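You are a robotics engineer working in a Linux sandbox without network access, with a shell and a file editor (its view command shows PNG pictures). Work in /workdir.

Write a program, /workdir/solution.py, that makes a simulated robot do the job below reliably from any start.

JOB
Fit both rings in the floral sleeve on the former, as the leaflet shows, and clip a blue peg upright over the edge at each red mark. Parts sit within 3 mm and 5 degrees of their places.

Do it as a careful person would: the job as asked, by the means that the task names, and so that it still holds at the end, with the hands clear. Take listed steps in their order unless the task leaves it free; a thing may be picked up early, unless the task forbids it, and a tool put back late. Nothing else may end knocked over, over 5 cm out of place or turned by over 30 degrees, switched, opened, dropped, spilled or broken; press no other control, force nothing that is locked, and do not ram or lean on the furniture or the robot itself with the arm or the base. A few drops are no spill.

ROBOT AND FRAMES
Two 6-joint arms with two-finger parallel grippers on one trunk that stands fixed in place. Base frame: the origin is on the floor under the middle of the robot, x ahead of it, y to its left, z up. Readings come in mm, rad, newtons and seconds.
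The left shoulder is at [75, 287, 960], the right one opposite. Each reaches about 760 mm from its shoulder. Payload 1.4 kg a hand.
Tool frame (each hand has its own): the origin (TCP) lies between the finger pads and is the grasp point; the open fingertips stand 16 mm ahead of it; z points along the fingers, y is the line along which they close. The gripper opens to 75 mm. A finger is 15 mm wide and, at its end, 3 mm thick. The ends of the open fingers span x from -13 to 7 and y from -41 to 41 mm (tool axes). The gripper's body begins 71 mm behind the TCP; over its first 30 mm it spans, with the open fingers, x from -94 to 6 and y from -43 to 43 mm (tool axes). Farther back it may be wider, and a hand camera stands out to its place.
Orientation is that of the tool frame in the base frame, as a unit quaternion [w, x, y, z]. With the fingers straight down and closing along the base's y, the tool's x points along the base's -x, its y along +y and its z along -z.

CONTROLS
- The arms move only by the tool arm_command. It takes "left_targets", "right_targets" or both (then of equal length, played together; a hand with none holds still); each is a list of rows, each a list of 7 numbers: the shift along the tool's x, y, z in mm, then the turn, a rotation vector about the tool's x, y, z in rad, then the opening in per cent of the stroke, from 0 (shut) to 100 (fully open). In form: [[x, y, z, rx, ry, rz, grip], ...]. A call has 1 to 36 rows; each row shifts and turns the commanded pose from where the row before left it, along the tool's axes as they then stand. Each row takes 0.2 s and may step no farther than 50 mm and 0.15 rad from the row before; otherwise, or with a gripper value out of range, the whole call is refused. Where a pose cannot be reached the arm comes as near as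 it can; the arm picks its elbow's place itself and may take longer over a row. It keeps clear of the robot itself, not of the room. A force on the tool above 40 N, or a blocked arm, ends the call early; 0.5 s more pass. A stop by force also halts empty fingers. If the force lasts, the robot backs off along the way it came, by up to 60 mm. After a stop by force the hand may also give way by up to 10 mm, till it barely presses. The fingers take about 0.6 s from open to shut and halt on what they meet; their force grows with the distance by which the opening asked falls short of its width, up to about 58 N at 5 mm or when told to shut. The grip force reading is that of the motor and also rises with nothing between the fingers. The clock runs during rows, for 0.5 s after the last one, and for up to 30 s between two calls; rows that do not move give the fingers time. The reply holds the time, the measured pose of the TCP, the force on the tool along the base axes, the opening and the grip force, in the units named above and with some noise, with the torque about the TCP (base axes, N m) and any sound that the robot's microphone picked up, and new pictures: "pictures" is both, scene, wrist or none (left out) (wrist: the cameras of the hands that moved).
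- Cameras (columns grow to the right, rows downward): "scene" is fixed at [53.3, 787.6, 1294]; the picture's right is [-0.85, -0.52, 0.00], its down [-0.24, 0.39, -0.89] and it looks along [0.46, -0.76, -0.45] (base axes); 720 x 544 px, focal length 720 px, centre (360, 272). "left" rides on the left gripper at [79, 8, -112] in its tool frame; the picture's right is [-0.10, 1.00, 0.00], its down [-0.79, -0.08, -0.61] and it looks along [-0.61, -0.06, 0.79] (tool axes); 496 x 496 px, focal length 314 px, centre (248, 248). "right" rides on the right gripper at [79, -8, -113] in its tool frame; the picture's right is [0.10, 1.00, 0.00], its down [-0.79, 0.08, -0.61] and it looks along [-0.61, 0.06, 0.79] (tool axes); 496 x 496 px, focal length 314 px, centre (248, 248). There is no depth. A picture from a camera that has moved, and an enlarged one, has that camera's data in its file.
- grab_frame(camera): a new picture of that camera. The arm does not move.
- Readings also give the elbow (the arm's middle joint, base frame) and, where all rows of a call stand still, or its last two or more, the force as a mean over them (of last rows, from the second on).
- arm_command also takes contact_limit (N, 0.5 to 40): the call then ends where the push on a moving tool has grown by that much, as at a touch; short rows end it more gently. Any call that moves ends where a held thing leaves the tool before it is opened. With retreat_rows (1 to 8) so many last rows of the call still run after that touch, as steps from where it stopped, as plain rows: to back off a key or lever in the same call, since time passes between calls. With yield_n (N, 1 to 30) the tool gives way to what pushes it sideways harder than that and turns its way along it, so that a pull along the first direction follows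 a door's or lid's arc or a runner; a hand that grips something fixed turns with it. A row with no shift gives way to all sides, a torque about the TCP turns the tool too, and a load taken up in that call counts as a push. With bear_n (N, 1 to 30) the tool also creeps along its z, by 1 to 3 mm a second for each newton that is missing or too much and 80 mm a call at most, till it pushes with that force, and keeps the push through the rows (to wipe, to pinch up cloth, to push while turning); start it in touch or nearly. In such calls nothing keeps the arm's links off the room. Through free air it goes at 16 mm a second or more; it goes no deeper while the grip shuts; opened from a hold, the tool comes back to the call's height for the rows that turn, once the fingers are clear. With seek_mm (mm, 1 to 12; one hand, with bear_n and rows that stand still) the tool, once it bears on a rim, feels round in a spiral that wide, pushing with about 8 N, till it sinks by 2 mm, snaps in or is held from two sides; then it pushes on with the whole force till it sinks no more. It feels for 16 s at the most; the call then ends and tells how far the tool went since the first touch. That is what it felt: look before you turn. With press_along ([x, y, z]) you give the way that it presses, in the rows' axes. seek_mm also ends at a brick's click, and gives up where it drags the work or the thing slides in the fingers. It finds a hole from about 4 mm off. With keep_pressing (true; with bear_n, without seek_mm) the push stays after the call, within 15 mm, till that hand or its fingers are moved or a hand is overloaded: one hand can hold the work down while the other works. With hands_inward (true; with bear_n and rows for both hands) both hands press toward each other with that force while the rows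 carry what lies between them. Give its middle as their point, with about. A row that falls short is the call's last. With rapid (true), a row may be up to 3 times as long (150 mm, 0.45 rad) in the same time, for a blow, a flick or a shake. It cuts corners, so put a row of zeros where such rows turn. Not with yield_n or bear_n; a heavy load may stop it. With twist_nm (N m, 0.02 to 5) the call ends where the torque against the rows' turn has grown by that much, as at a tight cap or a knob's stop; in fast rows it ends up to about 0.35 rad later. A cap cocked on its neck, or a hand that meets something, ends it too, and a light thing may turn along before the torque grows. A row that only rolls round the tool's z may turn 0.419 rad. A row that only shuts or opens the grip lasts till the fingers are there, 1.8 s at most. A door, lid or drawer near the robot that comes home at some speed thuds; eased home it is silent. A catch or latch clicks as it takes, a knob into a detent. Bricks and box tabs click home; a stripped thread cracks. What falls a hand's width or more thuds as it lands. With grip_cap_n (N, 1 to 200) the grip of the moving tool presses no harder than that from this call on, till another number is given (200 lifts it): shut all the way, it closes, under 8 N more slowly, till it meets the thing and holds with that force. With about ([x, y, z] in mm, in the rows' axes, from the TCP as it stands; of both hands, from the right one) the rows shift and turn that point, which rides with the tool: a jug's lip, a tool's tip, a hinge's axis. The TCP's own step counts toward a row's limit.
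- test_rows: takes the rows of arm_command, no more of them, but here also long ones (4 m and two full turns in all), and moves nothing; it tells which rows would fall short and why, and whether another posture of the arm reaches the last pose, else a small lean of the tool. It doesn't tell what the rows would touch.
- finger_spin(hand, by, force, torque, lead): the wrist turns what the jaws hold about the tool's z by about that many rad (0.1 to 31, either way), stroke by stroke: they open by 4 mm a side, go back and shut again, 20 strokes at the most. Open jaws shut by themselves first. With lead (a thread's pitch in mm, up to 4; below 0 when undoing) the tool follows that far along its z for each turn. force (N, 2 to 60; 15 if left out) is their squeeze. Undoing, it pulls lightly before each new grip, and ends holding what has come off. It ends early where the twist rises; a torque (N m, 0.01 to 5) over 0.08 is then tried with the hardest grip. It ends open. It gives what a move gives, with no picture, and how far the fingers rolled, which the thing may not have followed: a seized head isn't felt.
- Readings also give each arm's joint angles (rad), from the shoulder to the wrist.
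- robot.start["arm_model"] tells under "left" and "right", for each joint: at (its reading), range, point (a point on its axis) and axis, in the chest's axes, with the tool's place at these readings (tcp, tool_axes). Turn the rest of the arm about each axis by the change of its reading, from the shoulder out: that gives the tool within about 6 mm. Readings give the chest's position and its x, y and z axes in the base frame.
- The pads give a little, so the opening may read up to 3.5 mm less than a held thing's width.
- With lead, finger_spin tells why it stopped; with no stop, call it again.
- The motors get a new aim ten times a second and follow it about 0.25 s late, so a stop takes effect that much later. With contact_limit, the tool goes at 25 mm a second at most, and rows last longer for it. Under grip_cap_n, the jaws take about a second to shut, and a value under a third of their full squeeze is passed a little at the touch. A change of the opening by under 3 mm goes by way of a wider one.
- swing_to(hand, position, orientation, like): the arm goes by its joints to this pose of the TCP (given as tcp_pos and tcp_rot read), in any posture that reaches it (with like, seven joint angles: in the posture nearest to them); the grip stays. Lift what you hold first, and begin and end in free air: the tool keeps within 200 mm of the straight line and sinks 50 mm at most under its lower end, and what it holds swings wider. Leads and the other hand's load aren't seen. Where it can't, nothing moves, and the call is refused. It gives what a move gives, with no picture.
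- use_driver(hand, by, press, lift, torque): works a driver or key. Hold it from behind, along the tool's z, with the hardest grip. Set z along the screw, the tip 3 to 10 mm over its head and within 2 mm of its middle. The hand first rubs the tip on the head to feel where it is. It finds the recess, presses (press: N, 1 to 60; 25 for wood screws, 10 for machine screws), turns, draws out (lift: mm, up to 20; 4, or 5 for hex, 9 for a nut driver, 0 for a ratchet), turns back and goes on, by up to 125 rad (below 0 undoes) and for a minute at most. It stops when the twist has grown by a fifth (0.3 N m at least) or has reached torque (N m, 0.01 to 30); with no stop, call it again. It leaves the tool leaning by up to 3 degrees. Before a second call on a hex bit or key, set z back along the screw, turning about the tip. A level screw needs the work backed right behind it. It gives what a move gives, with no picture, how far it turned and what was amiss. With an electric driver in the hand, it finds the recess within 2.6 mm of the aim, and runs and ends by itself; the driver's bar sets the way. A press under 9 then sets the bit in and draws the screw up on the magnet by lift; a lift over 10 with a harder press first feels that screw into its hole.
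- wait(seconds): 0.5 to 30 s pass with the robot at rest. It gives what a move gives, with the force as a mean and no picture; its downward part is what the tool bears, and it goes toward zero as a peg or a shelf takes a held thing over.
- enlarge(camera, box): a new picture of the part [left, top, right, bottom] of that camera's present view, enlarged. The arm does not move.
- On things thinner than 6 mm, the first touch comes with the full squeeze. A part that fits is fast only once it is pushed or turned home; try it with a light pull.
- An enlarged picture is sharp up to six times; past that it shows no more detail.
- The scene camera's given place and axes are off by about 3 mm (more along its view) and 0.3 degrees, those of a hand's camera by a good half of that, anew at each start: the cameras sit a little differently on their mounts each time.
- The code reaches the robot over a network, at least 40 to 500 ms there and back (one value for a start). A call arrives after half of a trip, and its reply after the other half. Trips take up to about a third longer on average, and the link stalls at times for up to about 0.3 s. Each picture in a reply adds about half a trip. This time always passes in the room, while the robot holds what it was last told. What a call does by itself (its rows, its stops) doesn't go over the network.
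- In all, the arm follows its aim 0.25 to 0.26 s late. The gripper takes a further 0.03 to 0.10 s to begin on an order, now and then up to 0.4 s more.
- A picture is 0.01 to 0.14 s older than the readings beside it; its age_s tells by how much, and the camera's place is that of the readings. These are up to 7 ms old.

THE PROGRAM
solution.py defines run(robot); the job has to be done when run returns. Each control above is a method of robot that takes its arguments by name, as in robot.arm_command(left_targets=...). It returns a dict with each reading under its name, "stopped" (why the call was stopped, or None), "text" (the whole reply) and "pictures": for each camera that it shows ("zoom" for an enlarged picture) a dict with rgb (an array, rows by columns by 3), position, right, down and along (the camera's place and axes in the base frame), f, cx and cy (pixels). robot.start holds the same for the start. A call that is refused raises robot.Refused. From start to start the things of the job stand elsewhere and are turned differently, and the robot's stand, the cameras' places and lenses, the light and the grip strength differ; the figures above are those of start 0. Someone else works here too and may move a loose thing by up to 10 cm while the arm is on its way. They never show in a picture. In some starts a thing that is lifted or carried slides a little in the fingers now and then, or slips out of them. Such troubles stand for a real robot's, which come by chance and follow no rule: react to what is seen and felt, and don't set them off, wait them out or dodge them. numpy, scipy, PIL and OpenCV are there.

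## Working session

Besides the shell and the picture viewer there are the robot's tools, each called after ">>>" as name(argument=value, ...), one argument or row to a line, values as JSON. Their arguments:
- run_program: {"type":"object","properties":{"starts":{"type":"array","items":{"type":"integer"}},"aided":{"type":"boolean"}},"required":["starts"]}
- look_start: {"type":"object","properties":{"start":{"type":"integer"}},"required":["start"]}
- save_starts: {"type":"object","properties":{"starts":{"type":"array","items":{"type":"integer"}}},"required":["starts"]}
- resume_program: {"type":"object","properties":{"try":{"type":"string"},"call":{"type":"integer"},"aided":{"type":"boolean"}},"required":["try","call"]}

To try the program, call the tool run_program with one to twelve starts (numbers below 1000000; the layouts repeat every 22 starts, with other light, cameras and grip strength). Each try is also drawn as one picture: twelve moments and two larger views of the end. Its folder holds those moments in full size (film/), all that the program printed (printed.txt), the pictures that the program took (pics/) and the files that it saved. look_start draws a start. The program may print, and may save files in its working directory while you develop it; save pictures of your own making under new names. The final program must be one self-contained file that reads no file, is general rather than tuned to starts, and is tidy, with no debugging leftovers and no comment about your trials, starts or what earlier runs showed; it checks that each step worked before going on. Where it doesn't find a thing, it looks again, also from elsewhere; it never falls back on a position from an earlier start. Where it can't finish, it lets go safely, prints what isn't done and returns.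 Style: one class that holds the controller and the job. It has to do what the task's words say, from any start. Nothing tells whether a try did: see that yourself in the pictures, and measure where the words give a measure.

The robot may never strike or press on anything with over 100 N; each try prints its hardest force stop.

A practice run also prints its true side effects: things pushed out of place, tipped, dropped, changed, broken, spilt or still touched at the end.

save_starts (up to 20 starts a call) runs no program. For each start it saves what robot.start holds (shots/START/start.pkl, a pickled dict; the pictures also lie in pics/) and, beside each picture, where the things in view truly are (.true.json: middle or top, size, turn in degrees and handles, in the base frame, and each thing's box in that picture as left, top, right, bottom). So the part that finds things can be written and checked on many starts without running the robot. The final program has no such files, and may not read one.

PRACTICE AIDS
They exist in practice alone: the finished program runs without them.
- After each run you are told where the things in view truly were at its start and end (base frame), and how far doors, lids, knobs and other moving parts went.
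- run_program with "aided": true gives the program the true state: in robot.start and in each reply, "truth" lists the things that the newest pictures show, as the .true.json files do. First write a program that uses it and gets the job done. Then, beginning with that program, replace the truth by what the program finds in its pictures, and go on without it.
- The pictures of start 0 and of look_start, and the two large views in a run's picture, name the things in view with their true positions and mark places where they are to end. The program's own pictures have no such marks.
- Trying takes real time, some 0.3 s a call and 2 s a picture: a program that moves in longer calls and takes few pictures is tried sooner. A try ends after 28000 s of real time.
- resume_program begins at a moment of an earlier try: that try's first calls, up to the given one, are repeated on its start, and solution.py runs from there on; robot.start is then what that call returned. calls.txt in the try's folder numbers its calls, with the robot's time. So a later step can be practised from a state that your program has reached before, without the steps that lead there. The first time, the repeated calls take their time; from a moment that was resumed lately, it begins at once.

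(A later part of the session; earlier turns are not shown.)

```bash
cd /workdir && cat vis.py
```

```text
from types import SimpleNamespace as Rec

import cv2
import numpy as np
from scipy.linalg import block_diag
from scipy.spatial import ConvexHull
from scipy.spatial.transform import Rotation

cv2.setNumThreads(1)
DEG = np.pi / 180
X, Y, Z = np.eye(3)


# ---------------------------------------------------------------- poses (4 x 4 matrices)

def unit(v):
    return v / np.maximum(np.linalg.norm(v, axis=-1, keepdims=True), 1e-9)


def turn(vector):
    """Rotation matrix of a rotation vector."""
    x, y, z = vector
    angle = np.sqrt(x * x + y * y + z * z)
    if angle < 1e-9:
        return np.eye(3)
    k = np.array([[0, -z, y], [z, 0, -x], [-y, x, 0]]) / angle
    return np.eye(3) + np.sin(angle) * k + (1 - np.cos(angle)) * k @ k


def rotvec(matrix):
    return Rotation.from_matrix(matrix).as_rotvec()


def pose(position=(0, 0, 0), axes=None, yaw=0.0):
    out = np.eye(4)
    out[:3, :3] = turn(Z * yaw) if axes is None else axes
    out[:3, 3] = position
    return out


def inv(p):
    return pose(-p[:3, :3].T @ p[:3, 3], p[:3, :3].T)


def apply(p, points):
    return np.asarray(points, float) @ p[:3, :3].T + p[:3, 3]


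def nudge(p, step):
    """The pose shifted by step[:3] and turned by step[3:] about its origin, in the outer axes."""
    return pose(p[:3, 3] + step[:3], turn(step[3:]) @ p[:3, :3])


def offset(a, b):
    """The step that nudges pose b onto pose a."""
    return np.r_[a[:3, 3] - b[:3, 3], rotvec(a[:3, :3] @ b[:3, :3].T)]


def about(point, vector):
    """The motion that turns by a rotation vector about a point."""
    return pose(point) @ pose(axes=turn(vector)) @ pose(-np.asarray(point))


def raised(p, height):
    return pose(Z * height) @ p


def lean_of(p):
    return np.arccos(np.clip(p[2, 2], -1, 1))


def spoke(angle):
    return np.stack([np.cos(angle), np.sin(angle), np.zeros_like(angle)], -1)


def yaw_of(p):
    return bearing(p[:, 0])


def bearing(v):
    return np.arctan2(v[1], v[0])


def wrap(angle, period=2 * np.pi):
    return (angle + period / 2) % period - period / 2


def spread(shift, turn_deg):
    """Sizes of a step's six parts: mm for the shift, degrees for the turn."""
    return np.r_[np.broadcast_to(shift, 3), np.broadcast_to(turn_deg, 3) * DEG]


def doubt(shift, turn_deg):
    """Covariance of a pose with these standard deviations."""
    return np.diag(spread(shift, turn_deg) ** 2)


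def carry(lever):
    """Turns a step about one point into the same step about the point that lies that far from it."""
    out = np.eye(6)
    out[:3, 3:] = np.cross(lever, np.eye(3))
    return out


# ---------------------------------------------------------------- solids and their edges

ANY, WHITE, BLUE, RED, DARK = range(5)


def hull(corners, tint=ANY, pitch=4.0, drawn=True, creases=True):
    """A convex solid, with points along its edges."""
    corners = np.asarray(corners, float)
    shape = ConvexHull(corners)
    normals = shape.equations[:, :3]
    rows = []
    for a, simplex in enumerate(shape.simplices if drawn else []):
        for k, b in enumerate(shape.neighbors[a]):
            if a < b and normals[a] @ normals[b] < 0.9999:
                p, q = corners[np.delete(simplex, k)]
                length = np.linalg.norm(q - p)
                count = int(round(length / pitch)) if length > 4 else int(length > 2.4)
                rows += [np.r_[p + (q - p) * (i + 0.5) / count, (q - p) / length, normals[a], normals[b]]
                         for i in range(count)]
    edges = np.reshape(rows, (-1, 12))
    return Rec(kind='hull', planes=np.unique(shape.equations.round(6), axis=0), tint=tint, edges=edges,
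               creases=creases, cloud=np.r_[corners, edges[:, :3]])


def block(centre, size, place=None, **options):
    corners = np.array([[x, y, z] for x in (-.5, .5) for y in (-.5, .5) for z in (-.5, .5)]) * size + centre
    return hull(corners if place is None else apply(place, corners), **options)


def drum(low, high, radius, top_radius=None, hollow=False, tint=ANY, pitch=4.0):
    """An upright cylinder, cone or thin tube."""
    circle = radius * spoke(np.linspace(0, 2 * np.pi, int(radius), endpoint=False))
    return Rec(kind='drum', low=low, high=high, radius=radius, top_radius=top_radius or radius, hollow=hollow,
               tint=tint, pitch=pitch, cloud=np.concatenate([circle + Z * z for z in (low, (low + high) / 2, high)]))


def wire(points, tangents, tint=WHITE):
    return Rec(kind='wire', points=points, tangents=tangents, tint=tint, cloud=points)


def paint(points, tangents, tint=RED):
    """Ends of painted bands on a wire; the tangents point out of the paint."""
    return Rec(kind='paint', points=points, tangents=tangents, tint=tint, cloud=points)


def contour(start, end, outward, tint, pitch=1.5):
    """A straight piece of outline that is always seen from the same side."""
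    start, end = np.asarray(start, float), np.asarray(end, float)
    share = np.linspace(0.1, 0.9, int(np.linalg.norm(end - start) / pitch) + 1)[:, None]
    return Rec(kind='contour', tint=tint, cloud=np.array([start, end]),
               edges=np.c_[start + share * (end - start), 0 * share + unit(end - start), 0 * share + outward])


def outline(solid, eye):
    """Rows of point, tangent and outward direction (zero on a crease) of the edges that face the eye."""
    if solid.kind == 'contour':
        return solid.edges
    if solid.kind == 'hull':
        e = solid.edges
        sight = unit(eye - e[:, :3])
        a, b = (sight * e[:, 6:9]).sum(1), (sight * e[:, 9:]).sum(1)
        rim = np.minimum(a, b) < 0.05
        out = np.cross(e[:, 3:6], sight)
        out *= (np.sign((out * (e[:, 6:9] + e[:, 9:])).sum(1)) * rim)[:, None]
        sharp = ((e[:, 6:9] * e[:, 9:]).sum(1) < 0.8) & solid.creases
        return np.c_[e[:, :6], out][(np.maximum(a, b) > 0.05) & (rim | sharp)]
    if solid.kind in ('wire', 'paint'):
        p, t = solid.points, solid.tangents
        sight = unit(eye - p)
        across = unit(np.cross(t, sight))
        if solid.kind == 'paint':
            return np.c_[p, across, t][np.abs((t * sight).sum(1)) < 0.85]
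        return np.r_[np.c_[p + WIRE * across, t, across], np.c_[p - WIRE * across, t, -across]]
    angles = np.linspace(0, 2 * np.pi, int(2 * np.pi * solid.radius / solid.pitch), endpoint=False)
    out, along = spoke(angles), spoke(angles + np.pi / 2)
    rows = [np.c_[out * r + Z * z, along, 0 * out] for r, z in
            ((solid.radius, solid.low), (solid.top_radius, solid.high))]
    if solid.radius == solid.top_radius and np.hypot(*eye[:2]) > solid.radius:
        heights = np.arange(solid.low + 2, solid.high - 1, solid.pitch)[:, None]
        for side in (-1, 1):
            d = spoke(np.arctan2(eye[1], eye[0]) + side * np.arccos(solid.radius / np.hypot(*eye[:2])))
            rows.append(np.c_[d * solid.radius + heights * Z, 0 * heights + Z, 0 * heights + d])
    return np.concatenate(rows)


def blocks(solid, eye, points):
    """Which of the points the solid hides from the eye."""
    ray = points - eye
    end = 1 - 0.8 / np.linalg.norm(ray, axis=1)
    if solid.kind == 'hull':
        height = solid.planes[:, :3] @ eye + solid.planes[:, 3] + 0.15
        rate = ray @ solid.planes[:, :3].T
        cut = -height / np.where(np.abs(rate) < 1e-9, 1e-9, rate)
        enter = np.where(rate <= -1e-9, cut, 0).max(1).clip(0)
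        return enter < np.minimum(np.where(rate > -1e-9, cut, 1).min(1), end)
    if solid.kind != 'drum':
        return np.zeros(len(points), bool)
    radius = min(solid.radius, solid.top_radius) - 0.3
    a, b = (ray[:, :2] ** 2).sum(1) + 1e-9, ray[:, :2] @ eye[:2]
    square = b * b - a * (eye[:2] @ eye[:2] - radius ** 2)
    cuts = (np.sqrt(square.clip(0))[:, None] * [-1, 1] - b[:, None]) / a[:, None]
    if solid.hollow:
        z = eye[2] + cuts * ray[:, 2:]
        hit = (z > solid.low + 0.3) & (z < solid.high - 0.3) & (cuts > 0) & (cuts < end[:, None] - 0.01)
        return (square > 0) & hit.any(1)
    ends = np.sort((np.array([solid.low + 0.2, solid.high - 0.2]) - eye[2]) / (ray[:, 2:] + 1e-9), axis=1)
    enter, leave = np.maximum(cuts[:, 0], ends[:, 0]).clip(0), np.minimum(cuts[:, 1], ends[:, 1])
    return (square > 0) & (enter < np.minimum(leave, end))


WIRE = 1.5


# ---------------------------------------------------------------- pictures

def make_view(picture):
    """A picture with its camera's pose and the channels in which edges are sought."""
    axes = Rotation.from_matrix(np.column_stack([picture[k] for k in ('right', 'down', 'along')])).as_matrix()
    rgb = np.asarray(picture['rgb'])
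    r, g, b = np.log(cv2.GaussianBlur(rgb.astype(np.float32), (0, 0), 0.7) + 20).transpose(2, 0, 1)
    channels = np.dstack([(r + g + b) / 3, 3 * (r - g), 1.5 * (g - b)])
    return Rec(rgb=rgb, channels=channels, pose=pose(picture['position'], axes), f=float(picture['f']),
               centre=np.array([picture['cx'], picture['cy']], float) - 0.5, size=np.array(rgb.shape[1::-1]), maps={})


# Each tint's signal, as a mix of the channels: it is higher inside the thing than beside it.
SIGNAL = np.array([[0, 0, 0], [0.8, -0.15, -0.4], [0, -0.25, -0.5], [0, 0.3, 0], [-0.6, 0, 0]])


def blue_patches(view):
    """The pixels of the blue patches in a picture, largest first."""
    blue = (view.channels[..., 1] / 3 + view.channels[..., 2] / 1.5 < -0.4) & (view.channels[..., 2] < -0.15)
    labels = cv2.connectedComponents(cv2.dilate(blue.astype(np.uint8), np.ones((25, 25))))[1] * blue
    sizes = np.bincount(labels[blue])
    return [np.argwhere(labels == k)[:, ::-1] for k in np.argsort(-sizes)[:4] if sizes[k] > 60]


def cast(view, camera, pixels, height):
    """Where the pixels' rays reach that height."""
    rays = np.c_[(pixels - view.centre) / view.f, np.ones(len(pixels))] @ camera[:3, :3].T
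    return camera[:3, 3] + rays * (height - camera[2, 3]) / np.minimum(rays[:, 2:], -1e-3)


def project(view, camera, points):
    local = apply(inv(camera), points)
    return view.centre + view.f * local[..., :2] / local[..., 2:].clip(1e-3)


def thing(solids, place, unsure=0.0, slack=0.0):
    """A rigid set of solids with its pose, that pose's covariance and what is added to it between two looks."""
    cloud = np.concatenate([s.cloud for s in solids])
    middle = (cloud.min(0) + cloud.max(0)) / 2
    return Rec(solids=solids, pose=place, doubt=np.zeros((6, 6)) + unsure, slack=slack, cloud=cloud, middle=middle,
               radius=np.linalg.norm(cloud - middle, axis=1).max() + 2, seen=0, share=0.0)


def moved(item, place, unsure=None):
    return Rec(**{**vars(item), 'pose': place, 'doubt': item.doubt if unsure is None else unsure})


def reframed(item, frame):
    """The thing, given in that frame, in the frame's outer axes."""
    both = block_diag(frame[:3, :3], frame[:3, :3])
    return moved(item, frame @ item.pose, both @ item.doubt @ both.T)


def gap(a, b, enough=30.0):
    """The least distance between two things, roughly and up to enough; below zero where they overlap."""
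    gaps = [enough]
    if np.linalg.norm(apply(a.pose, a.middle) - apply(b.pose, b.middle)) > a.radius + b.radius + enough:
        return enough
    for item, points in ((a, apply(inv(a.pose) @ b.pose, b.cloud)), (b, apply(inv(b.pose) @ a.pose, a.cloud))):
        points = points[((points > item.cloud.min(0) - enough) & (points < item.cloud.max(0) + enough)).all(1)]
        for s in item.solids if len(points) else []:
            if s.kind == 'hull':
                gaps.append((s.planes[:, :3] @ points.T + s.planes[:, 3:]).max(0).min())
            elif s.kind == 'drum':
                out = np.hypot(points[:, 0], points[:, 1]) - s.radius
                gaps.append(np.max([np.abs(out) if s.hollow else out, s.low - points[:, 2], points[:, 2] - s.high], 0).min())
    return min(gaps)


def in_view(view, camera, item, margin=0.0):
    local = apply(inv(camera) @ item.pose, item.middle)
    low, high = -view.centre / view.f, (view.size - view.centre) / view.f
    outside = np.r_[(low * local[2] - local[:2]) / np.hypot(1, low), (local[:2] - high * local[2]) / np.hypot(1, high)]
    return outside.max() < item.radius + margin


def hidden(item, solids, eye, points):
    """Which of the points lie behind these solids of the thing."""
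    out = np.zeros(len(points), bool)
    if solids and len(points):
        back = inv(item.pose)
        eye, points = apply(back, eye), apply(back, points)
        near = np.linalg.norm(np.cross(unit(points - eye), item.middle - eye), axis=1) < item.radius
        if near.any():
            out[near] = np.any([blocks(s, eye, points[near]) for s in solids], 0)
    return out


def visible_edges(view, camera, things, screens):
    """Rows of point, tangent, outward direction, tint and owner of the edges in sight, but for blue on blue."""
    eye = camera[:3, 3]
    rows = [np.zeros((0, 11))]
    for index, item in enumerate(things):
        local_eye, axes = apply(inv(item.pose), eye), item.pose[:3, :3].T
        for solid in item.solids:
            e = outline(solid, local_eye)
            rows.append(np.c_[apply(item.pose, e[:, :3]), e[:, 3:6] @ axes, e[:, 6:] @ axes,
                              np.tile([solid.tint, index], (len(e), 1))])
    e = np.concatenate(rows)
    pixel = project(view, camera, e[:, :3])
    e = e[((pixel > 3) & (pixel < view.size - 4)).all(1) & ((e[:, :3] - eye) @ camera[:3, 2] > 25)]
    for item in list(screens) + list(things):
        e = e[~hidden(item, item.solids, eye, e[:, :3])]
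        blue = np.flatnonzero(e[:, 9] == BLUE)
        behind = eye + 5 * (e[blue, :3] + 1.3 * unit(e[blue, 6:9]) - eye)
        e = np.delete(e, blue[hidden(item, [s for s in item.solids if s.tint == BLUE], eye, behind)], 0)
    return e


def pictured(view, camera, e, motions):
    """Those edges in the picture, after each owner's motion."""
    owner = e[:, 10].astype(int)
    motions = np.reshape(motions, (-1, 4, 4))[owner]
    point, tangent, outward = (e[:, :9].reshape(-1, 3, 3) @ motions[:, :3, :3].transpose(0, 2, 1)).transpose(1, 0, 2)
    point = point + motions[:, :3, 3]
    pixel = project(view, camera, point)
    normal = unit(project(view, camera, point + 0.1 * tangent) - pixel)[:, ::-1] * [1, -1]
    side = np.sign(((project(view, camera, point + 0.1 * outward) - pixel) * normal).sum(1)) * outward.any(1)
    return Rec(point=point, pixel=pixel, normal=normal * np.where(side < 0, -1, 1)[:, None], owner=owner,
               tint=(e[:, 9] * (side != 0)).astype(int))


def pixel_rates(view, camera, edges, things, scale):
    """How the pixels move with the unknowns, which the scale turns into steps of the camera and of each thing."""
    local = apply(inv(camera), edges.point)
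    by_point = np.zeros((len(local), 2, 3))
    by_point[:, 0, 0] = by_point[:, 1, 1] = 1
    by_point[:, :, 2] = -local[:, :2] / local[:, 2:]
    by_point = by_point @ camera[:3, :3].T * (view.f / local[:, 2])[:, None, None]

    def rates(origin):
        return np.concatenate([by_point, np.cross((edges.point - origin)[:, None], by_point)], 2)

    origins = np.reshape([item.pose[:3, 3] for item in things], (-1, 3))[edges.owner]
    scale = scale.reshape(len(things) + 1, 6, -1)
    return rates(origins) @ scale[edges.owner + 1] - rates(camera[:3, 3]) @ scale[0]


def edge_strength(slope, tint):
    """Strength of an edge from the channels' slope along the outward normal."""
    signed = -(slope * SIGNAL[tint]).sum(-1)
    return np.where(tint == ANY, np.sqrt((slope ** 2).sum(-1)), signed.clip(0))


def edge_candidates(view, edges, reach, count=4):
    """The strongest edges along each normal: their distances in pixels, and their weights."""
    steps = np.arange(-reach - 1, reach + 1.01, 0.5)
    along = edges.normal[:, ::-1] * [1, -1]
    profile = 0
    for side in (-1.2, 0, 1.2):
        grid = (edges.pixel + side * along)[:, None] + steps[:, None] * edges.normal[:, None]
        profile = profile + cv2.remap(view.channels, grid.astype(np.float32), None, cv2.INTER_LINEAR,
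                                      borderMode=cv2.BORDER_REPLICATE) / 3
    strength = edge_strength(profile[:, 2:] - profile[:, :-2], edges.tint[:, None])
    before, here, after = strength[:, :-2], strength[:, 1:-1], strength[:, 2:]
    peaks = np.where((here > before) & (here >= after) & (here > 0.012), here, 0)
    where = steps[2:-2] + 0.25 * (after - before) / np.maximum(2 * here - before - after, 1e-6)
    best = np.argsort(-peaks, axis=1)[:, :count]
    peaks = np.take_along_axis(peaks, best, 1)
    return np.take_along_axis(where, best, 1).clip(-reach, reach), peaks / (peaks + 0.06)


def response_map(view, shrink, tint):
    """For each of 16 normal directions, a coarse map of how strong an edge of that tint lies nearby."""
    if (shrink, tint) not in view.maps:
        channels = cv2.resize(view.channels, None, fx=2 / shrink, fy=2 / shrink, interpolation=cv2.INTER_AREA)
        du, dv = (cv2.Sobel(channels, cv2.CV_32F, *order) / 8 for order in ((1, 0), (0, 1)))
        if tint == ANY:
            uu, uv, vv = (du * du).sum(2), (du * dv).sum(2), (dv * dv).sum(2)
            strength, angle = np.sqrt(uu + vv), np.arctan2(2 * uv, uu - vv) / 2
        else:
            u, v = -du @ SIGNAL[tint].astype(np.float32), -dv @ SIGNAL[tint].astype(np.float32)
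            strength, angle = np.hypot(u, v), np.arctan2(v, u)
        strength = strength ** 2 / (strength ** 2 + (0.03 if tint == ANY else 0.06) ** 2)
        maps, cos, sin = [], np.cos(angle), np.sin(angle)
        for k in range(8 if tint == ANY else 16):
            match = cv2.addWeighted(cos, np.cos(k * np.pi / 8), sin, np.sin(k * np.pi / 8), 0)
            match = np.square(np.square(np.square(match if tint == ANY else match.clip(0))))
            near = cv2.dilate(strength * match, np.ones((3, 3)))
            near = cv2.resize(near - 0.7 * cv2.blur(near, (15, 15)), None, fx=0.5, fy=0.5, interpolation=cv2.INTER_AREA)
            maps.append(np.pad(cv2.GaussianBlur(near, (0, 0), 0.7), 1))
        view.maps[shrink, tint] = np.array(maps * (16 // len(maps)))
    return view.maps[shrink, tint]


def coarse_steps(view, edges, rates, keep=4):
    """Searches a grid of steps (in standard deviations) for those that lay the edges on the picture's."""
    chosen = np.flatnonzero(edges.tint != RED)
    chosen = chosen[np.linspace(0, len(chosen) - 1, min(len(chosen), 300)).astype(int)]
    flat = rates[chosen].reshape(-1, rates.shape[2])
    _, sizes, ways = np.linalg.svd(flat / np.sqrt(len(chosen)), full_matrices=False)
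    sizes, ways = sizes[:6].clip(1e-6), ways[:6]
    bins = np.round(np.arctan2(edges.normal[chosen, 1], edges.normal[chosen, 0]) / (np.pi / 8)).astype(int) % 16
    tints, which = np.unique(edges.tint[chosen], return_inverse=True)
    steps, span = np.zeros((1, ways.shape[1])), 2.6 * sizes
    for shrink in (8, 4, 2):
        pitch = 0.9 * shrink
        if shrink > 2 and np.prod(2 * np.round(span / (pitch / 2)) + 1) * len(steps) < 6000:
            continue
        maps = np.array([response_map(view, shrink, tint) for tint in tints])
        counts = np.round(span / pitch)
        while np.prod(2 * counts + 1) * len(steps) > 30000:
            counts[np.flatnonzero(counts)[-1]] -= 1
        grid = np.stack(np.meshgrid(*[np.arange(-n, n + 1) for n in counts]), -1).reshape(-1, len(counts))
        steps = (steps[:, None] + grid * pitch / sizes @ ways).reshape(-1, steps.shape[1])
        to_cells = (np.dstack([rates[chosen], edges.pixel[chosen] + 0.5 + shrink]) / shrink).transpose(1, 2, 0).astype(np.float32)
        scores, layers = [], ((16 * which + bins) * maps[0, 0].size).astype(np.int32)
        for part in np.array_split(steps, len(steps) // 2000 + 1):
            u, v = ((np.c_[part, np.ones(len(part))].astype(np.float32) @ way).astype(np.int32).clip(0, size - 1)
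                    for way, size in zip(to_cells, maps.shape[:1:-1]))
            scores.append(maps.take(layers + v * maps.shape[3] + u).mean(1) - 0.003 * (part ** 2).sum(1))
        scores = np.concatenate(scores)
        best = []
        for _ in range(keep if shrink == 2 else 4 * keep):
            best.append(steps[scores.argmax()])
            scores[np.linalg.norm((steps - best[-1]) @ ways.T * sizes, axis=1) < 1.5 * pitch] = -9
        steps, span = np.array(best), np.minimum(2.6 * sizes, 0.6 * pitch)
    return np.unique(steps, axis=0)


def fit(view, camera, things, screens=()):
    """Lays the things' edges on the picture, moving the camera and the things as far as their doubts allow.

    Screens only hide; those in camera.screens ride with the camera. Returns the camera and the things as
    found, each thing with the number of its edge points in sight and the share of them that lies on an edge.
    """
    present = [i for i, item in enumerate(things) if in_view(view, camera.pose, item, 30)]
    bodies = [camera] + [things[i] for i in present]
    roots = [vectors * np.sqrt(values.clip(0)) for values, vectors in (np.linalg.eigh(b.doubt) for b in bodies)]
    scale = block_diag(*[root[:, np.abs(root).max(0) > 1e-5] for root in roots])

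    def placed(step):
        return [moved(b, nudge(b.pose, m)) for b, m in zip(bodies, (scale @ step).reshape(-1, 6))]

    def in_sight(step):
        eye, *items = placed(step)
        hiding = [moved(s, eye.pose @ s.pose) for s in camera.screens] + list(screens)
        return visible_edges(view, eye.pose, items, hiding), [inv(item.pose) for item in items]

    def linearise(step, sight):
        eye, *items = placed(step)
        edges = pictured(view, eye.pose, sight[0], [item.pose @ back for item, back in zip(items, sight[1])])
        return edges, pixel_rates(view, eye.pose, edges, items, scale)

    def refine(step, sight, reaches):
        out = Rec(step=step, score=-1.0, system=np.eye(len(step)), edges=None)
        for reach in reaches:
            edges, rates = linearise(step, sight)
            if len(rates) < 8:
                break
            rates = np.einsum('ni,nij->nj', edges.normal, rates)
            where, weight = edge_candidates(view, edges, reach)
            change = np.zeros_like(step)
            for width in np.geomspace(reach / 2, max(reach / 6, 0.55), 8):
                miss = where - (rates @ change)[:, None]
                belief = weight * np.exp(-0.5 * (miss / width) ** 2)
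                belief /= belief.sum(1, keepdims=True) + 0.12
                system = rates.T @ (rates * belief.sum(1)[:, None]) / (2 * width) ** 2 + np.eye(len(step))
                change = np.linalg.solve(system, rates.T @ (belief * where).sum(1) / (2 * width) ** 2 - step)
            step = step + change
            edges.hit = (weight * (np.abs(where - (rates @ change)[:, None]) < 1.3)).max(1) > 0.2
            out = Rec(step=step, score=(belief.sum() - 0.25 * step @ step) / len(belief), system=system, edges=edges)
        return out

    starts = [np.zeros(scale.shape[1])]
    expected = in_sight(starts[0])
    first, first_rates = linearise(starts[0], expected)
    if len(first_rates) >= 8 and np.percentile(np.sqrt((first_rates ** 2).sum((1, 2))), 90) > 3:
        starts += list(coarse_steps(view, first, first_rates))
    best = max((refine(step, expected, (6.0, 3.0)) for step in starts), key=lambda r: r.score)
    best = refine(best.step, in_sight(best.step), (3.0, 2.0))
    doubts = scale @ np.linalg.inv(best.system) @ scale.T
    found = placed(best.step)
    result = [moved(item, item.pose) for item in things]
    for item in result:
        item.seen, item.share = 0, 0.0
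    for k, body in enumerate(found):
        body.doubt = doubts[6 * k:6 * k + 6, 6 * k:6 * k + 6]
        if k:
            hits = [] if best.edges is None else best.edges.hit[best.edges.owner == k - 1]
            body.seen, body.share = len(hits), np.sum(hits) / max(len(hits), 1)
            result[present[k - 1]] = body
    return Rec(camera=found[0], things=result, score=best.score, edges=best.edges)
```

```bash
cd /workdir && cat arm.py dev.py m2.py build.py mm.py dry.py dry1.py; cat runs/022_start0/printed.txt | tail -30; ls runs/022_start0 | head -30
```

```text
from vis import *

JOINTS = [0, 1, 3, 4, 5, 6]


def tool_axes(heading, tilt, roll=0.0):
    """Fingers leaning by tilt from straight down toward heading, closing level when roll is zero."""
    return turn(Z * heading) @ turn(Y * (np.pi - tilt)) @ turn(Z * roll)


def make_chain(start, hand):
    model = start['arm_model'][hand]
    chest = pose(start['chest position'], Rotation.from_matrix(np.array(start['chest axes']).T).as_matrix())
    tool = pose(model['tcp'], Rotation.from_matrix(np.array(model['tool_axes']).T).as_matrix())
    chain = Rec(at=np.array(model['at'])[JOINTS], limits=np.array(model['range'])[JOINTS], tool=chest @ tool,
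                points=apply(chest, np.array(model['point'])[JOINTS]),
                axes=unit(np.array(model['axis'])[JOINTS]) @ chest[:3, :3].T)
    return chain


def forward(chain, q):
    """The tool's pose and its Jacobian at these joint angles."""
    moved, points, axes = np.eye(4), [], []
    for point, axis, angle in zip(chain.points, chain.axes, q - chain.at):
        points.append(moved[:3, :3] @ point + moved[:3, 3])
        axes.append(moved[:3, :3] @ axis)
        spin = turn(axis * angle)
        moved = moved @ pose(point - spin @ point, spin)
    tool = moved @ chain.tool
    return tool, np.r_[np.cross(axes, tool[:3, 3] - np.array(points)).T, np.transpose(axes)]


def arm_shape(chain, tool, lengths=None):
    """Joint angles, up to each joint's sign and zero, that put the tool there, and the reach to spare."""
    wrist = apply(tool, chain.wrist)
    heading = np.arctan2(*(wrist - chain.points[0])[1::-1])
    out, side = spoke(heading), spoke(heading + np.pi / 2)
    z = tool[:3, 2]
    pitch, swing = np.arctan2(z[2], z @ out), np.arcsin(np.clip(z @ side, -1, 1))
    hinge = np.cos(pitch) * Z - np.sin(pitch) * out
    roll = np.arctan2(tool[:3, 1] @ hinge, -tool[:3, 0] @ hinge)
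    upper, fore, link, shoulder = chain.lengths
    x = (wrist - chain.points[0]) @ out - shoulder - link * np.cos(pitch)
    y = wrist[2] - chain.points[1][2] - link * np.sin(pitch)
    span = np.hypot(x, y)
    rise = np.arctan2(y, x) + np.arccos(np.clip((upper ** 2 + span ** 2 - fore ** 2) / (2 * upper * span), -1, 1))
    fall = np.arctan2(y - upper * np.sin(rise), x - upper * np.cos(rise))
    return np.array([heading, rise, fall - rise, wrap(pitch - fall), swing, roll]), upper + fore - span


def calibrate_chain(chain):
    p, a = chain.points, chain.axes
    wrist = p[4] + a[4] * ((p[5] - p[4]) @ a[4])
    chain.wrist = apply(inv(chain.tool), wrist)
    chain.lengths = [np.linalg.norm(v) for v in (p[2] - p[1], p[3] - p[2], wrist - p[3], (p[1] - p[0])[:2])]
    shape = arm_shape(chain, chain.tool)[0]
    chain.signs = np.sign(arm_shape(chain, forward(chain, chain.at + 0.02)[0])[0] - shape)
    chain.zero = chain.at - chain.signs * shape
    return chain


def inverse(chain, tool):
    """Joint angles for the pose, the reach to spare (mm) and the least room to a joint limit (rad)."""
    shape, spare = arm_shape(chain, tool)
    q = chain.zero + chain.signs * shape
    return q, spare, np.minimum(q - chain.limits[:, 0], chain.limits[:, 1] - q).min()
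import pickle, base64, zlib, time as _time, traceback
from PIL import Image as _Image
np.set_printoptions(precision=2, suppress=True, linewidth=220)
_n=[0]
_log=open('log.txt','w',buffering=1)
def _debug(self,*a):
    print(f'[{self.robot.count} t{self.readings.get("time_s",0):.0f}]',*[round(float(x),2) if isinstance(x,(float,np.floating)) else x for x in a],file=_log)
Job.debug=_debug
_last=[None,None]
def _debug_look(self, hand, view, result, load=None):
    if load is None or _last[0] is not view:
        _n[0]+=1; _last[0]=view; _last[1]=view.rgb.copy()
    im=_last[1]
    if result.edges is not None:
        for p,h in zip(result.edges.pixel.round().astype(int),result.edges.hit): im[p[1],p[0]]=((0,255,0) if load is None else (255,255,0)) if h else (255,0,255)
    _Image.fromarray(im[::-1,::-1]).save(f'L{_n[0]:03d}_{hand[0]}.jpg',quality=90,subsampling=0)
    items=result.things.items() if isinstance(result.things,dict) else zip(self.world,result.things)
    e=offset(result.camera.pose@inv(self.arms[hand].mount),self.tool(hand)) if load is None else offset(result.things['load'].pose,load.pose)
    self.debug(f'  L{_n[0]}{hand[0]} sc{result.score:.2f} {e[:3].round(1)}{(e[3:]/DEG).round(1)}',' '.join(f'{k}:{t.seen}/{t.share:.2f}' for k,t in items if t.seen and (isinstance(k,str) or t.doubt.any())))
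Job.debug_look=_debug_look
Job.verbose=False
def _debug_settle(self,hand,error,change,done):
    if self.verbose: self.debug('    s',error.round(1),(change*1000).round(1),(done*1000).round(1),'sag',(self.arms[hand].sag*1000).round(0))
Job.debug_settle=_debug_settle
Job.debug_settled=lambda self,hand,n,e: self.debug('   settled',n,e[:3].round(1),(e[3:]/DEG).round(1))
def skeleton(j,hand,q):
    ch=j.arms[hand].chain; m=np.eye(4); pts=[]
    for p,ax,an in zip(ch.points,ch.axes,q-ch.at):
        pts.append(apply(m,p)); m=m@about(p,ax*an)
    T=j.truly(hand,j.posture(hand,q)); pts=apply(inv(j.board),pts)
    wrist=apply(T,ch.wrist)
    sp=[(p,45) for p in np.linspace(pts[2],pts[3],8)]+[(p,50) for p in np.linspace(pts[3],wrist,3)]+[(p,45) for p in np.linspace(wrist,apply(T,[-44,0,-110]),4)]
    sp+=[(apply(T,c),r) for c,r in (((-44,0,-86),62),((-22,0,-40),45),((0,0,0),24),((86,0,-122),22))]
    return np.array([np.r_[p,r] for p,r in sp])
def arm_gap(j,hand,q):
    a,b=skeleton(j,hand,q),skeleton(j,other(hand),j.arms[other(hand)].q)
    return (np.linalg.norm(a[:,None,:3]-b[:,:3],axis=2)-a[:,3:]-b[:,3]).min()
Job.checks=False
def _debug_go(self,hand,qs):
    if not self.checks or len(qs)<2: return
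    ch=self.arms[hand].chain
    p=np.array([inverse(ch,forward(ch,q)[0])[1:] for q in qs]).min(0)
    who=' '.join(f.name for f in traceback.extract_stack()[-5:-2])
    if p[0]<3 or p[1]<0.02: self.debug('UNREACH',hand,p.round(2),who)
    if self.world and self.arms[hand].sightings:
        c=[self.clearance(hand,self.truly(hand,self.posture(hand,q)),max(self.width(hand),self.arms[hand].grip*0.75)) for q in qs]
        if min(c)<10: self.debug('NEAR',hand,np.round(c).astype(int).tolist(),who)
        g=min(arm_gap(self,hand,q) for q in qs)
        if g<45: self.debug('ARMS',hand,round(g),who)
Job.debug_go=_debug_go
_sends=open('sends.txt','w',buffering=1)
def _debug_send(self,hand,n):
    a=self.arms[hand]; print(self.robot.count,int(hand=='right'),n,self.readings['time_s'],*a.aim.round(5),*a.q.round(5),*self.readings[hand+'_contact_force'],*self.readings[hand+'_ft_torque'],file=_sends)
Job.debug_send=_debug_send
class Counted:
    def __init__(s,robot,count=0): s._r=robot; s.count=count; s.start=robot.start; s.Refused=robot.Refused; s.truth={}
    def __getattr__(s,n):
        f=getattr(s._r,n)
        def g(*a,**k):
            s.count+=1
            return f(*a,**k)
        return g
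def save(j,tag):
    d=dict(vars(j)); r=d.pop('robot'); d['readings']={k:v for k,v in d['readings'].items() if k not in('pictures','truth')}
    for a in j.arms.values(): a.lens=Rec(f=a.lens.f,centre=a.lens.centre,size=a.lens.size); a.bodies={}
    open(f'state_{r.count}_{tag}.pkl','wb').write(pickle.dumps((r.count,d))); j.debug('=== saved',tag)
def restore(robot,blob):
    count,d=pickle.loads(zlib.decompress(base64.b64decode(blob)))
    j=Job.__new__(Job); vars(j).update(d); j.robot=Counted(robot,count)
    for a in j.arms.values(): a.sag=getattr(a,'sag',np.zeros(6))
    return j
def begin(robot):
    return restore(robot,STATE) if STATE else Job(Counted(robot))
def run(robot):
    j=begin(robot)
    def steps():
        for step in ('survey','fit_plain_ring','fit_sleeve','fit_spoked_ring'):
            yield getattr(j,step),
        yield from j.peg_steps()
    for step,*args in steps():
        j.debug('#####',step.__name__,*args)
        step(*args); save(j,step.__name__)
import sys,re,base64,zlib
# usage: build.py main.py [state.pkl|-] [out]
files=['vis.py','arm.py','kit.py','core.py','job.py','pegs.py','dev.py',sys.argv[1]]
parts=[open(f).read() for f in files]
out=parts[0]
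for f,p in zip(files[1:],parts[1:]):
    p=re.sub(r'^from (vis|arm|kit|core|job) import \*\n','',p,flags=re.M)
    out+=p if f in('job.py','pegs.py') else '\n\n'+p.lstrip('\n')
out+='\nSTATE=%r\n'%(base64.b64encode(zlib.compress(open(sys.argv[2],'rb').read())).decode() if len(sys.argv)>2 and sys.argv[2]!='-' else '')
open(sys.argv[3] if len(sys.argv)>3 else 'solution.py','w').write(out)
import sys,glob
from PIL import Image,ImageDraw
# usage: mm.py run cols scale numbers...   -> /tmp/m.png
run,cols,sc=sys.argv[1],int(sys.argv[2]),float(sys.argv[3])
fs=[glob.glob(f'/workdir/runs/{run}/L{int(n):03d}_*.jpg')[0] for n in sys.argv[4:]]
ims=[Image.open(f).convert('RGB') for f in fs]
ims=[i.resize((int(i.width*sc),int(i.height*sc)),Image.LANCZOS) for i in ims]
w=max(i.width for i in ims);h=max(i.height for i in ims)
m=Image.new('RGB',(w*cols,h*((len(ims)+cols-1)//cols)))
for k,i in enumerate(ims):
    ImageDraw.Draw(i).text((3,3),fs[k][-10:-4],fill=(255,255,0)); m.paste(i,((k%cols)*w,(k//cols)*h))
m.save('/tmp/m.png')
from replay import *
S=load_solution(); from sol import *
import pickle
LAY=[(634,40),(684,40),(634,-10),(634,-60),(684,-60),(534,-110),(584,-110),(684,-110)]
class Dry(Job):
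    checks=True
    def __init__(s,lay,err=(0,0,0)):
        st=pickle.load(open('/workdir/shots/4/start.pkl','rb'))
        Job.__init__(s,Rec(start=st,count=0)); s.board=pose([lay[0]+err[0],lay[1]+err[1],752+err[2]]); s.t=0; s.looks=0; s.next_width=6
        s.furnish(); s.world['sleeve']=thing(sleeve_solids(),pose([0,190,0]))
        for h in HANDS:
            s.learn(h,s.tool(h),np.zeros(3),doubt(1,1))
    def debug(s,*a): print(f'[{s.t:.0f}]',*[round(float(x),1) if isinstance(x,(float,np.floating)) else x for x in a])
    def debug_settled(s,*a): pass
    def led(s,hand,w): return np.array(w)
    def play(s,hand,aims):
        a=s.arms[hand]; n=0
        for q in aims:
            e=offset(forward(a.chain,q)[0],forward(a.chain,a.q)[0]); n+=max(1,np.ceil(np.linalg.norm(e[3:])/0.148)); a.q=a.aim=q
        s.t+=0.2*n+0.9; s.robot.count+=1
        s.readings[hand+'_grip_width']=a.grip*.75 or s.grabbed(hand)
    def grabbed(s,hand):
        a=s.arms[hand]
        if a.held is not None: return s.width(hand)
        c=apply(s.tool(hand),CORNER)
        if np.hypot(*c[:2])<50: return 17.4
        d={n:gap(thing([block(c,(1,1,1))],np.eye(4)),i) for n,i in s.world.items() if isinstance(n,int)}
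        if d and min(d.values())<6: return 6.0
        return 38.6 if hand=='right' else (1.8 if c[2]<50 else 0.6)
    def swing(s,hand,q): s.arms[hand].q=s.arms[hand].aim=q
    def look(s,hand,*a,**k):
        s.looks+=1; s.t+=1.2
        for i in list(s.world.values())+[x.load for x in s.arms.values() if x.load]: i.seen,i.share=300,1.0
        return Rec(good=True)
    def find_turn(s,hand,e):
        for n in('former','sleeve','spoked'): s.world[n]=moved(s.world[n],pose(yaw=e)@s.world[n].pose)
    def on_former(s,*a): return 0,0,0
if __name__=='__main__':
  for lay in [LAY[int(k)] for k in sys.argv[1]]:
    print('=========',lay); j=Dry(lay); t0=time.process_time()
    j.world['sleeve'].pose=pose(Z*LEDGE); j.world['spoked'].pose=pose(Z*SEAT); del j.world['plain']
    j.swing('left',j.solve('left',j.vantage('left',Z*RIM,-8*DEG,400,36*DEG))[0]); j.swing('right',j.solve('right',pinch(Z*170,30*DEG,50*DEG))[0])
    try:
        for step,*args in j.peg_steps(): step(*args)
    except Trouble as e: print('TROUBLE',e)
    print('time',j.t,'looks',j.looks,'calls',j.robot.count,'cpu',time.process_time()-t0)
from dry import *
for lay in [LAY[int(k)] for k in sys.argv[1]]:
    print('=========',lay); j=Dry(lay); t0=time.process_time()
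    for h,y,hd in (('left',330,0),('right',-300,10)):
        j.swing(h,inverse(j.arms[h].chain,pose([330, y, BOARD_HEIGHT + 280], tool_axes(hd * DEG, 15 * DEG)))[0])
    try:
        j.go('left', j.vantage('left', np.array([-40, 0, 40.0]), 0, 480)); j.locate('left','sleeve')
        j.fit_plain_ring(); j.fit_sleeve(); j.fit_spoked_ring()
    except Trouble as e: print('TROUBLE',e)
    print('time',j.t,'looks',j.looks,'calls',j.robot.count,'cpu',time.process_time()-t0)
L001_l.jpg
L002_r.jpg
L003_r.jpg
L004_l.jpg
L005_r.jpg
L006_l.jpg
L007_r.jpg
L008_l.jpg
L009_r.jpg
L010_l.jpg
L011_r.jpg
L012_l.jpg
L013_l.jpg
L014_l.jpg
L015_r.jpg
L016_l.jpg
L017_l.jpg
L018_l.jpg
L019_r.jpg
L020_l.jpg
L021_l.jpg
L022_l.jpg
L023_l.jpg
L024_r.jpg
L025_l.jpg
L026_l.jpg
L027_l.jpg
L028_l.jpg
L029_r.jpg
L030_l.jpg
```

```bash
cd /workdir && ls runs/022_start0 | grep -v '^L[0-9]' ; cat runs/022_start0/*.json 2>/dev/null | head -c 1500; grep -E ' L[0-9]+l' runs/022_start0/log.txt | cut -c1-200 | head -70
```

```text
calls.txt
film
film.png
log.txt
pics
printed.txt
sends.txt
solution.py
[140 t196]   L1l sc0.72 [1.1 0.1 0.1][-0.1 -0.3  0.3] board:50/1.00 former:218/0.91 sleeve:215/0.94 spoked:290/0.88
[148 t211]   L4l sc0.72 [-0.5  0.2 -0.4][-0.1  0.1  0.2] board:82/0.99 former:223/0.91 sleeve:239/0.95 spoked:329/0.83
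[148 t211]   L4l sc0.78 [-0.5 -0.1 -0.2][-0.5  0.6  1.3] load:62/0.94
[151 t214]   L6l sc0.72 [-0.   0.1 -0.1][-0.   0.1  0.1] board:69/0.99 former:207/0.88 sleeve:233/0.94 spoked:310/0.86
[151 t214]   L6l sc0.77 [ 0.1  0.2 -0.1][ 0.  -0.  -0.2] load:61/0.97
[158 t222]   L8l sc0.72 [ 0.   0.2 -0. ][-0.  0.  0.] board:70/0.99 former:209/0.89 sleeve:231/0.92 spoked:310/0.84
[158 t222]   L8l sc0.76 [-0.4 -0.3  0. ][-0.   0.1 -0.1] load:61/0.97
[165 t229]   L10l sc0.72 [-0.1  0.2  0. ][-0.  0.  0.] board:81/0.98 former:220/0.90 sleeve:236/0.94 spoked:324/0.84
[165 t229]   L10l sc0.76 [ 0.4  0.6 -0.3][ 0.1 -0.   0. ] load:61/0.98
[168 t233]   L12l sc0.68 [-0.1  0.2  0.1][-0.  0.  0.] board:20/0.95 former:203/0.89 sleeve:191/0.91 spoked:228/0.77
[168 t233]   L12l sc0.71 [-0.7 -0.7  0.3][-0.  -0.  -0.2] load:52/0.94
[172 t238]   L13l sc0.69 [-0.3  0.3  0.1][-0. -0.  0.] board:31/0.97 former:203/0.91 sleeve:198/0.89 spoked:234/0.82
[172 t238]   L13l sc0.69 [ 0.5 -0.1  0.6][-0.1 -0.1 -0.3] load:56/0.89
[175 t241]   L14l sc0.71 [-0.1  0.3  0.1][-0.   0.1  0. ] board:36/0.97 former:195/0.91 sleeve:195/0.91 spoked:228/0.80 8:52/0.92
[180 t248]   L16l sc0.70 [ 0.   0.1 -0. ][-0.   0.1  0.1] board:30/0.97 former:203/0.90 sleeve:196/0.91 spoked:233/0.79
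[180 t248]   L16l sc0.73 [-0.8 -0.5  0.2][-0.5  0.6 -0. ] load:55/0.95
[185 t254]   L17l sc0.70 [-0.   0.2  0.1][-0.   0.1  0. ] board:30/0.97 former:203/0.90 sleeve:199/0.91 spoked:233/0.78
[185 t254]   L17l sc0.76 [-0.1  0.2 -0.1][-0.   0.  -0.1] load:55/0.96
[204 t272]   L18l sc0.71 [0.1 0.2 0.2][-0.  0.  0.] board:35/0.97 former:194/0.91 sleeve:198/0.91 spoked:227/0.78 8:51/0.98
[207 t274]   L20l sc0.69 [0.  0.3 0.1][0.  0.  0.1] board:28/0.96 former:201/0.86 sleeve:199/0.91 spoked:234/0.80
[207 t274]   L20l sc0.76 [-0.6 -0.4 -0. ][-0.2  0.3 -0.6] load:55/0.98
[213 t282]   L21l sc0.70 [0.1 0.3 0.1][0.  0.  0.1] board:40/0.97 former:201/0.86 sleeve:221/0.91 spoked:264/0.80
[213 t282]   L21l sc0.75 [0.3 0.  0.1][-0.  -0.  -0.4] load:54/0.96
[215 t284]   L22l sc0.69 [-0.   0.3  0.1][0. 0. 0.] board:46/0.98 former:201/0.82 sleeve:220/0.90 spoked:271/0.80
[215 t284]   L22l sc0.74 [-0.9  0.2 -0.7][-0.   0.2  0. ] load:57/0.95
[218 t287]   L23l sc0.72 [0.  0.3 0.1][0. 0. 0.] board:64/0.98 former:196/0.92 sleeve:222/0.91 spoked:270/0.82 8:59/0.92
[221 t290]   L25l sc0.70 [0.1 0.2 0. ][-0.  0.  0.] board:52/0.98 former:202/0.90 sleeve:222/0.92 spoked:279/0.81
[221 t290]   L25l sc0.70 [-0.5 -0.7  0.6][-0.8  0.8 -1.3] load:61/0.90
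[227 t297]   L26l sc0.70 [-0.   0.3  0.1][0. 0. 0.] board:28/0.96 former:201/0.92 sleeve:198/0.89 spoked:233/0.78
[227 t297]   L26l sc0.73 [0.3 0.4 0. ][ 0.1 -0.1 -0.2] load:58/0.93
[233 t304]   L27l sc0.68 [-0.1  0.  -0.1][0.  0.1 0. ] board:25/0.96 former:203/0.93 sleeve:195/0.88 spoked:231/0.77
[233 t304]   L27l sc0.77 [-0.7  0.3 -0.4][ 0.1  0.1 -0. ] load:58/0.97
[236 t307]   L28l sc0.71 [-0.1  0.2 -0.1][0.  0.1 0. ] board:31/0.97 former:203/0.91 sleeve:196/0.92 spoked:221/0.80 8:56/0.98
[239 t309]   L30l sc0.70 [-0.1  0.1 -0.1][0. 0. 0.] board:25/0.96 former:198/0.92 sleeve:196/0.93 spoked:235/0.75
[239 t309]   L30l sc0.76 [-0.5 -0.4 -0. ][-0.4  0.4 -0.7] load:59/0.95
[245 t317]   L31l sc0.71 [-0.1  0.2  0.1][0.  0.1 0. ] board:38/1.00 former:204/0.90 sleeve:200/0.93 spoked:237/0.81
[245 t317]   L31l sc0.74 [-0.3 -0.5  0.1][-0.1  0.1 -0.3] load:61/0.92
[250 t322]   L32l sc0.71 [-0.1  0.1  0.1][-0.  0.  0.] board:41/1.00 former:204/0.88 sleeve:205/0.94 spoked:268/0.81
[250 t322]   L32l sc0.74 [ 0.   1.  -0.3][0.1 0.1 0.1] load:62/0.97
[254 t332]   L33l sc0.71 [-0.1  0.2 -0. ][-0.   0.1  0. ] board:51/1.00 former:197/0.90 sleeve:201/0.93 spoked:240/0.80 8:58/0.91
[257 t334]   L35l sc0.70 [-0.1  0.2 -0. ][-0.  0.  0.] board:42/1.00 former:203/0.88 sleeve:201/0.93 spoked:265/0.80
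[257 t334]   L35l sc0.74 [-0.3 -0.  -0.4][ 0.2 -0.1 -0.8] load:63/0.92
[263 t342]   L36l sc0.72 [-0.   0.2 -0. ][-0.  0. -0.] board:67/1.00 former:202/0.91 sleeve:227/0.92 spoked:296/0.82
[263 t342]   L36l sc0.76 [-0.3  0.  -0.1][-0.   0.1 -0.2] load:64/0.95
[266 t344]   L37l sc0.72 [ 0.   0.3 -0.1][-0.  0. -0.] board:78/1.00 former:195/0.90 sleeve:226/0.89 spoked:279/0.84 8:61/0.90
[269 t347]   L39l sc0.71 [-0.1  0.  -0.1][-0.  0. -0.] board:70/0.99 former:201/0.88 sleeve:227/0.94 spoked:296/0.83
[269 t347]   L39l sc0.74 [-0.7 -0.5 -0.1][-0.1  0.2 -0.9] load:64/0.91
[275 t355]   L40l sc0.70 [-0.1  0.  -0. ][ 0.  0. -0.] board:30/0.97 former:202/0.88 sleeve:199/0.95 spoked:249/0.78
[275 t355]   L40l sc0.73 [0.8 0.1 0.2][ 0.  -0.1  0.1] load:63/0.97
[281 t361]   L41l sc0.70 [-0.1  0.1  0.1][ 0.  0. -0.] board:26/0.96 former:202/0.91 sleeve:192/0.92 spoked:235/0.80
[281 t361]   L41l sc0.74 [-1.   0.5 -0.4][0.  0.2 0.2] load:62/0.97
[284 t364]   L42l sc0.64 [ 0.3  0.  -0.2][-0.   0.1  0. ] board:32/1.00 former:195/0.92 sleeve:192/0.88 spoked:215/0.61 8:57/0.91
[287 t367]   L44l sc0.70 [-0.2  0.   0. ][ 0.  0. -0.] board:25/1.00 former:202/0.90 sleeve:192/0.91 spoked:235/0.81
[287 t367]   L44l sc0.75 [-0.5 -0.4  0.1][-0.1  0.1 -0.2] load:62/0.94
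[293 t374]   L45l sc0.72 [-0.2  0.2 -0. ][0. 0. 0.] board:50/1.00 former:201/0.90 sleeve:218/0.93 spoked:285/0.82
[293 t374]   L45l sc0.73 [ 0.4 -0.5  0.3][-0.  -0.  -0.2] load:62/0.95
[298 t380]   L46l sc0.72 [-0.1  0.2  0. ][0. 0. 0.] board:48/1.00 former:202/0.89 sleeve:209/0.94 spoked:277/0.82
[298 t380]   L46l sc0.75 [-0.4 -0.2 -0.1][-0.   0.1 -0. ] load:62/0.95
[310 t394]   L47l sc0.72 [-0.2  0.3  0.2][-0.  0.  0.] board:57/0.98 former:196/0.89 sleeve:207/0.91 spoked:255/0.82 8:59/0.95
[313 t397]   L49l sc0.71 [-0.1  0.2  0.1][-0.  0.  0.] board:48/0.98 former:202/0.89 sleeve:210/0.92 spoked:276/0.81
[313 t397]   L49l sc0.72 [-0.9 -0.5 -0.2][-0.2  0.3 -0.4] load:62/0.92
[319 t404]   L50l sc0.70 [-0.2  0.2  0.1][-0.  0.  0.] board:43/0.98 former:201/0.90 sleeve:199/0.91 spoked:261/0.79
[319 t404]   L50l sc0.73 [0.2 0.3 0.1][ 0.  -0.  -0.2] load:63/0.94
[322 t407]   L51l sc0.70 [-0.2  0.2  0.1][-0.  0.  0.] board:39/0.97 former:201/0.89 sleeve:198/0.92 spoked:247/0.79
[322 t407]   L51l sc0.75 [-0.2  0.2 -0.2][ 0.   0.1 -0. ] load:62/0.94
[325 t410]   L52l sc0.71 [-0.2  0.2  0.2][-0.  0.  0.] board:47/0.98 former:194/0.91 sleeve:198/0.91 spoked:228/0.79 8:58/0.86
[328 t413]   L54l sc0.70 [-0.1  0.1  0.1][-0.  0.  0.] board:31/1.00 former:201/0.89 sleeve:196/0.94 spoked:235/0.79
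[328 t413]   L54l sc0.69 [-1.3 -1.1  0.5][-1.1  1.1 -0.3] load:59/0.88
[331 t418]   L55l sc0.71 [-0.2  0.2  0.1][-0.  0.  0.] board:48/1.00 former:200/0.88 sleeve:208/0.92 spoked:272/0.80
[331 t418]   L55l sc0.69 [-0.3  0.1 -0. ][-0.1  0.1 -0. ] load:61/0.84
```

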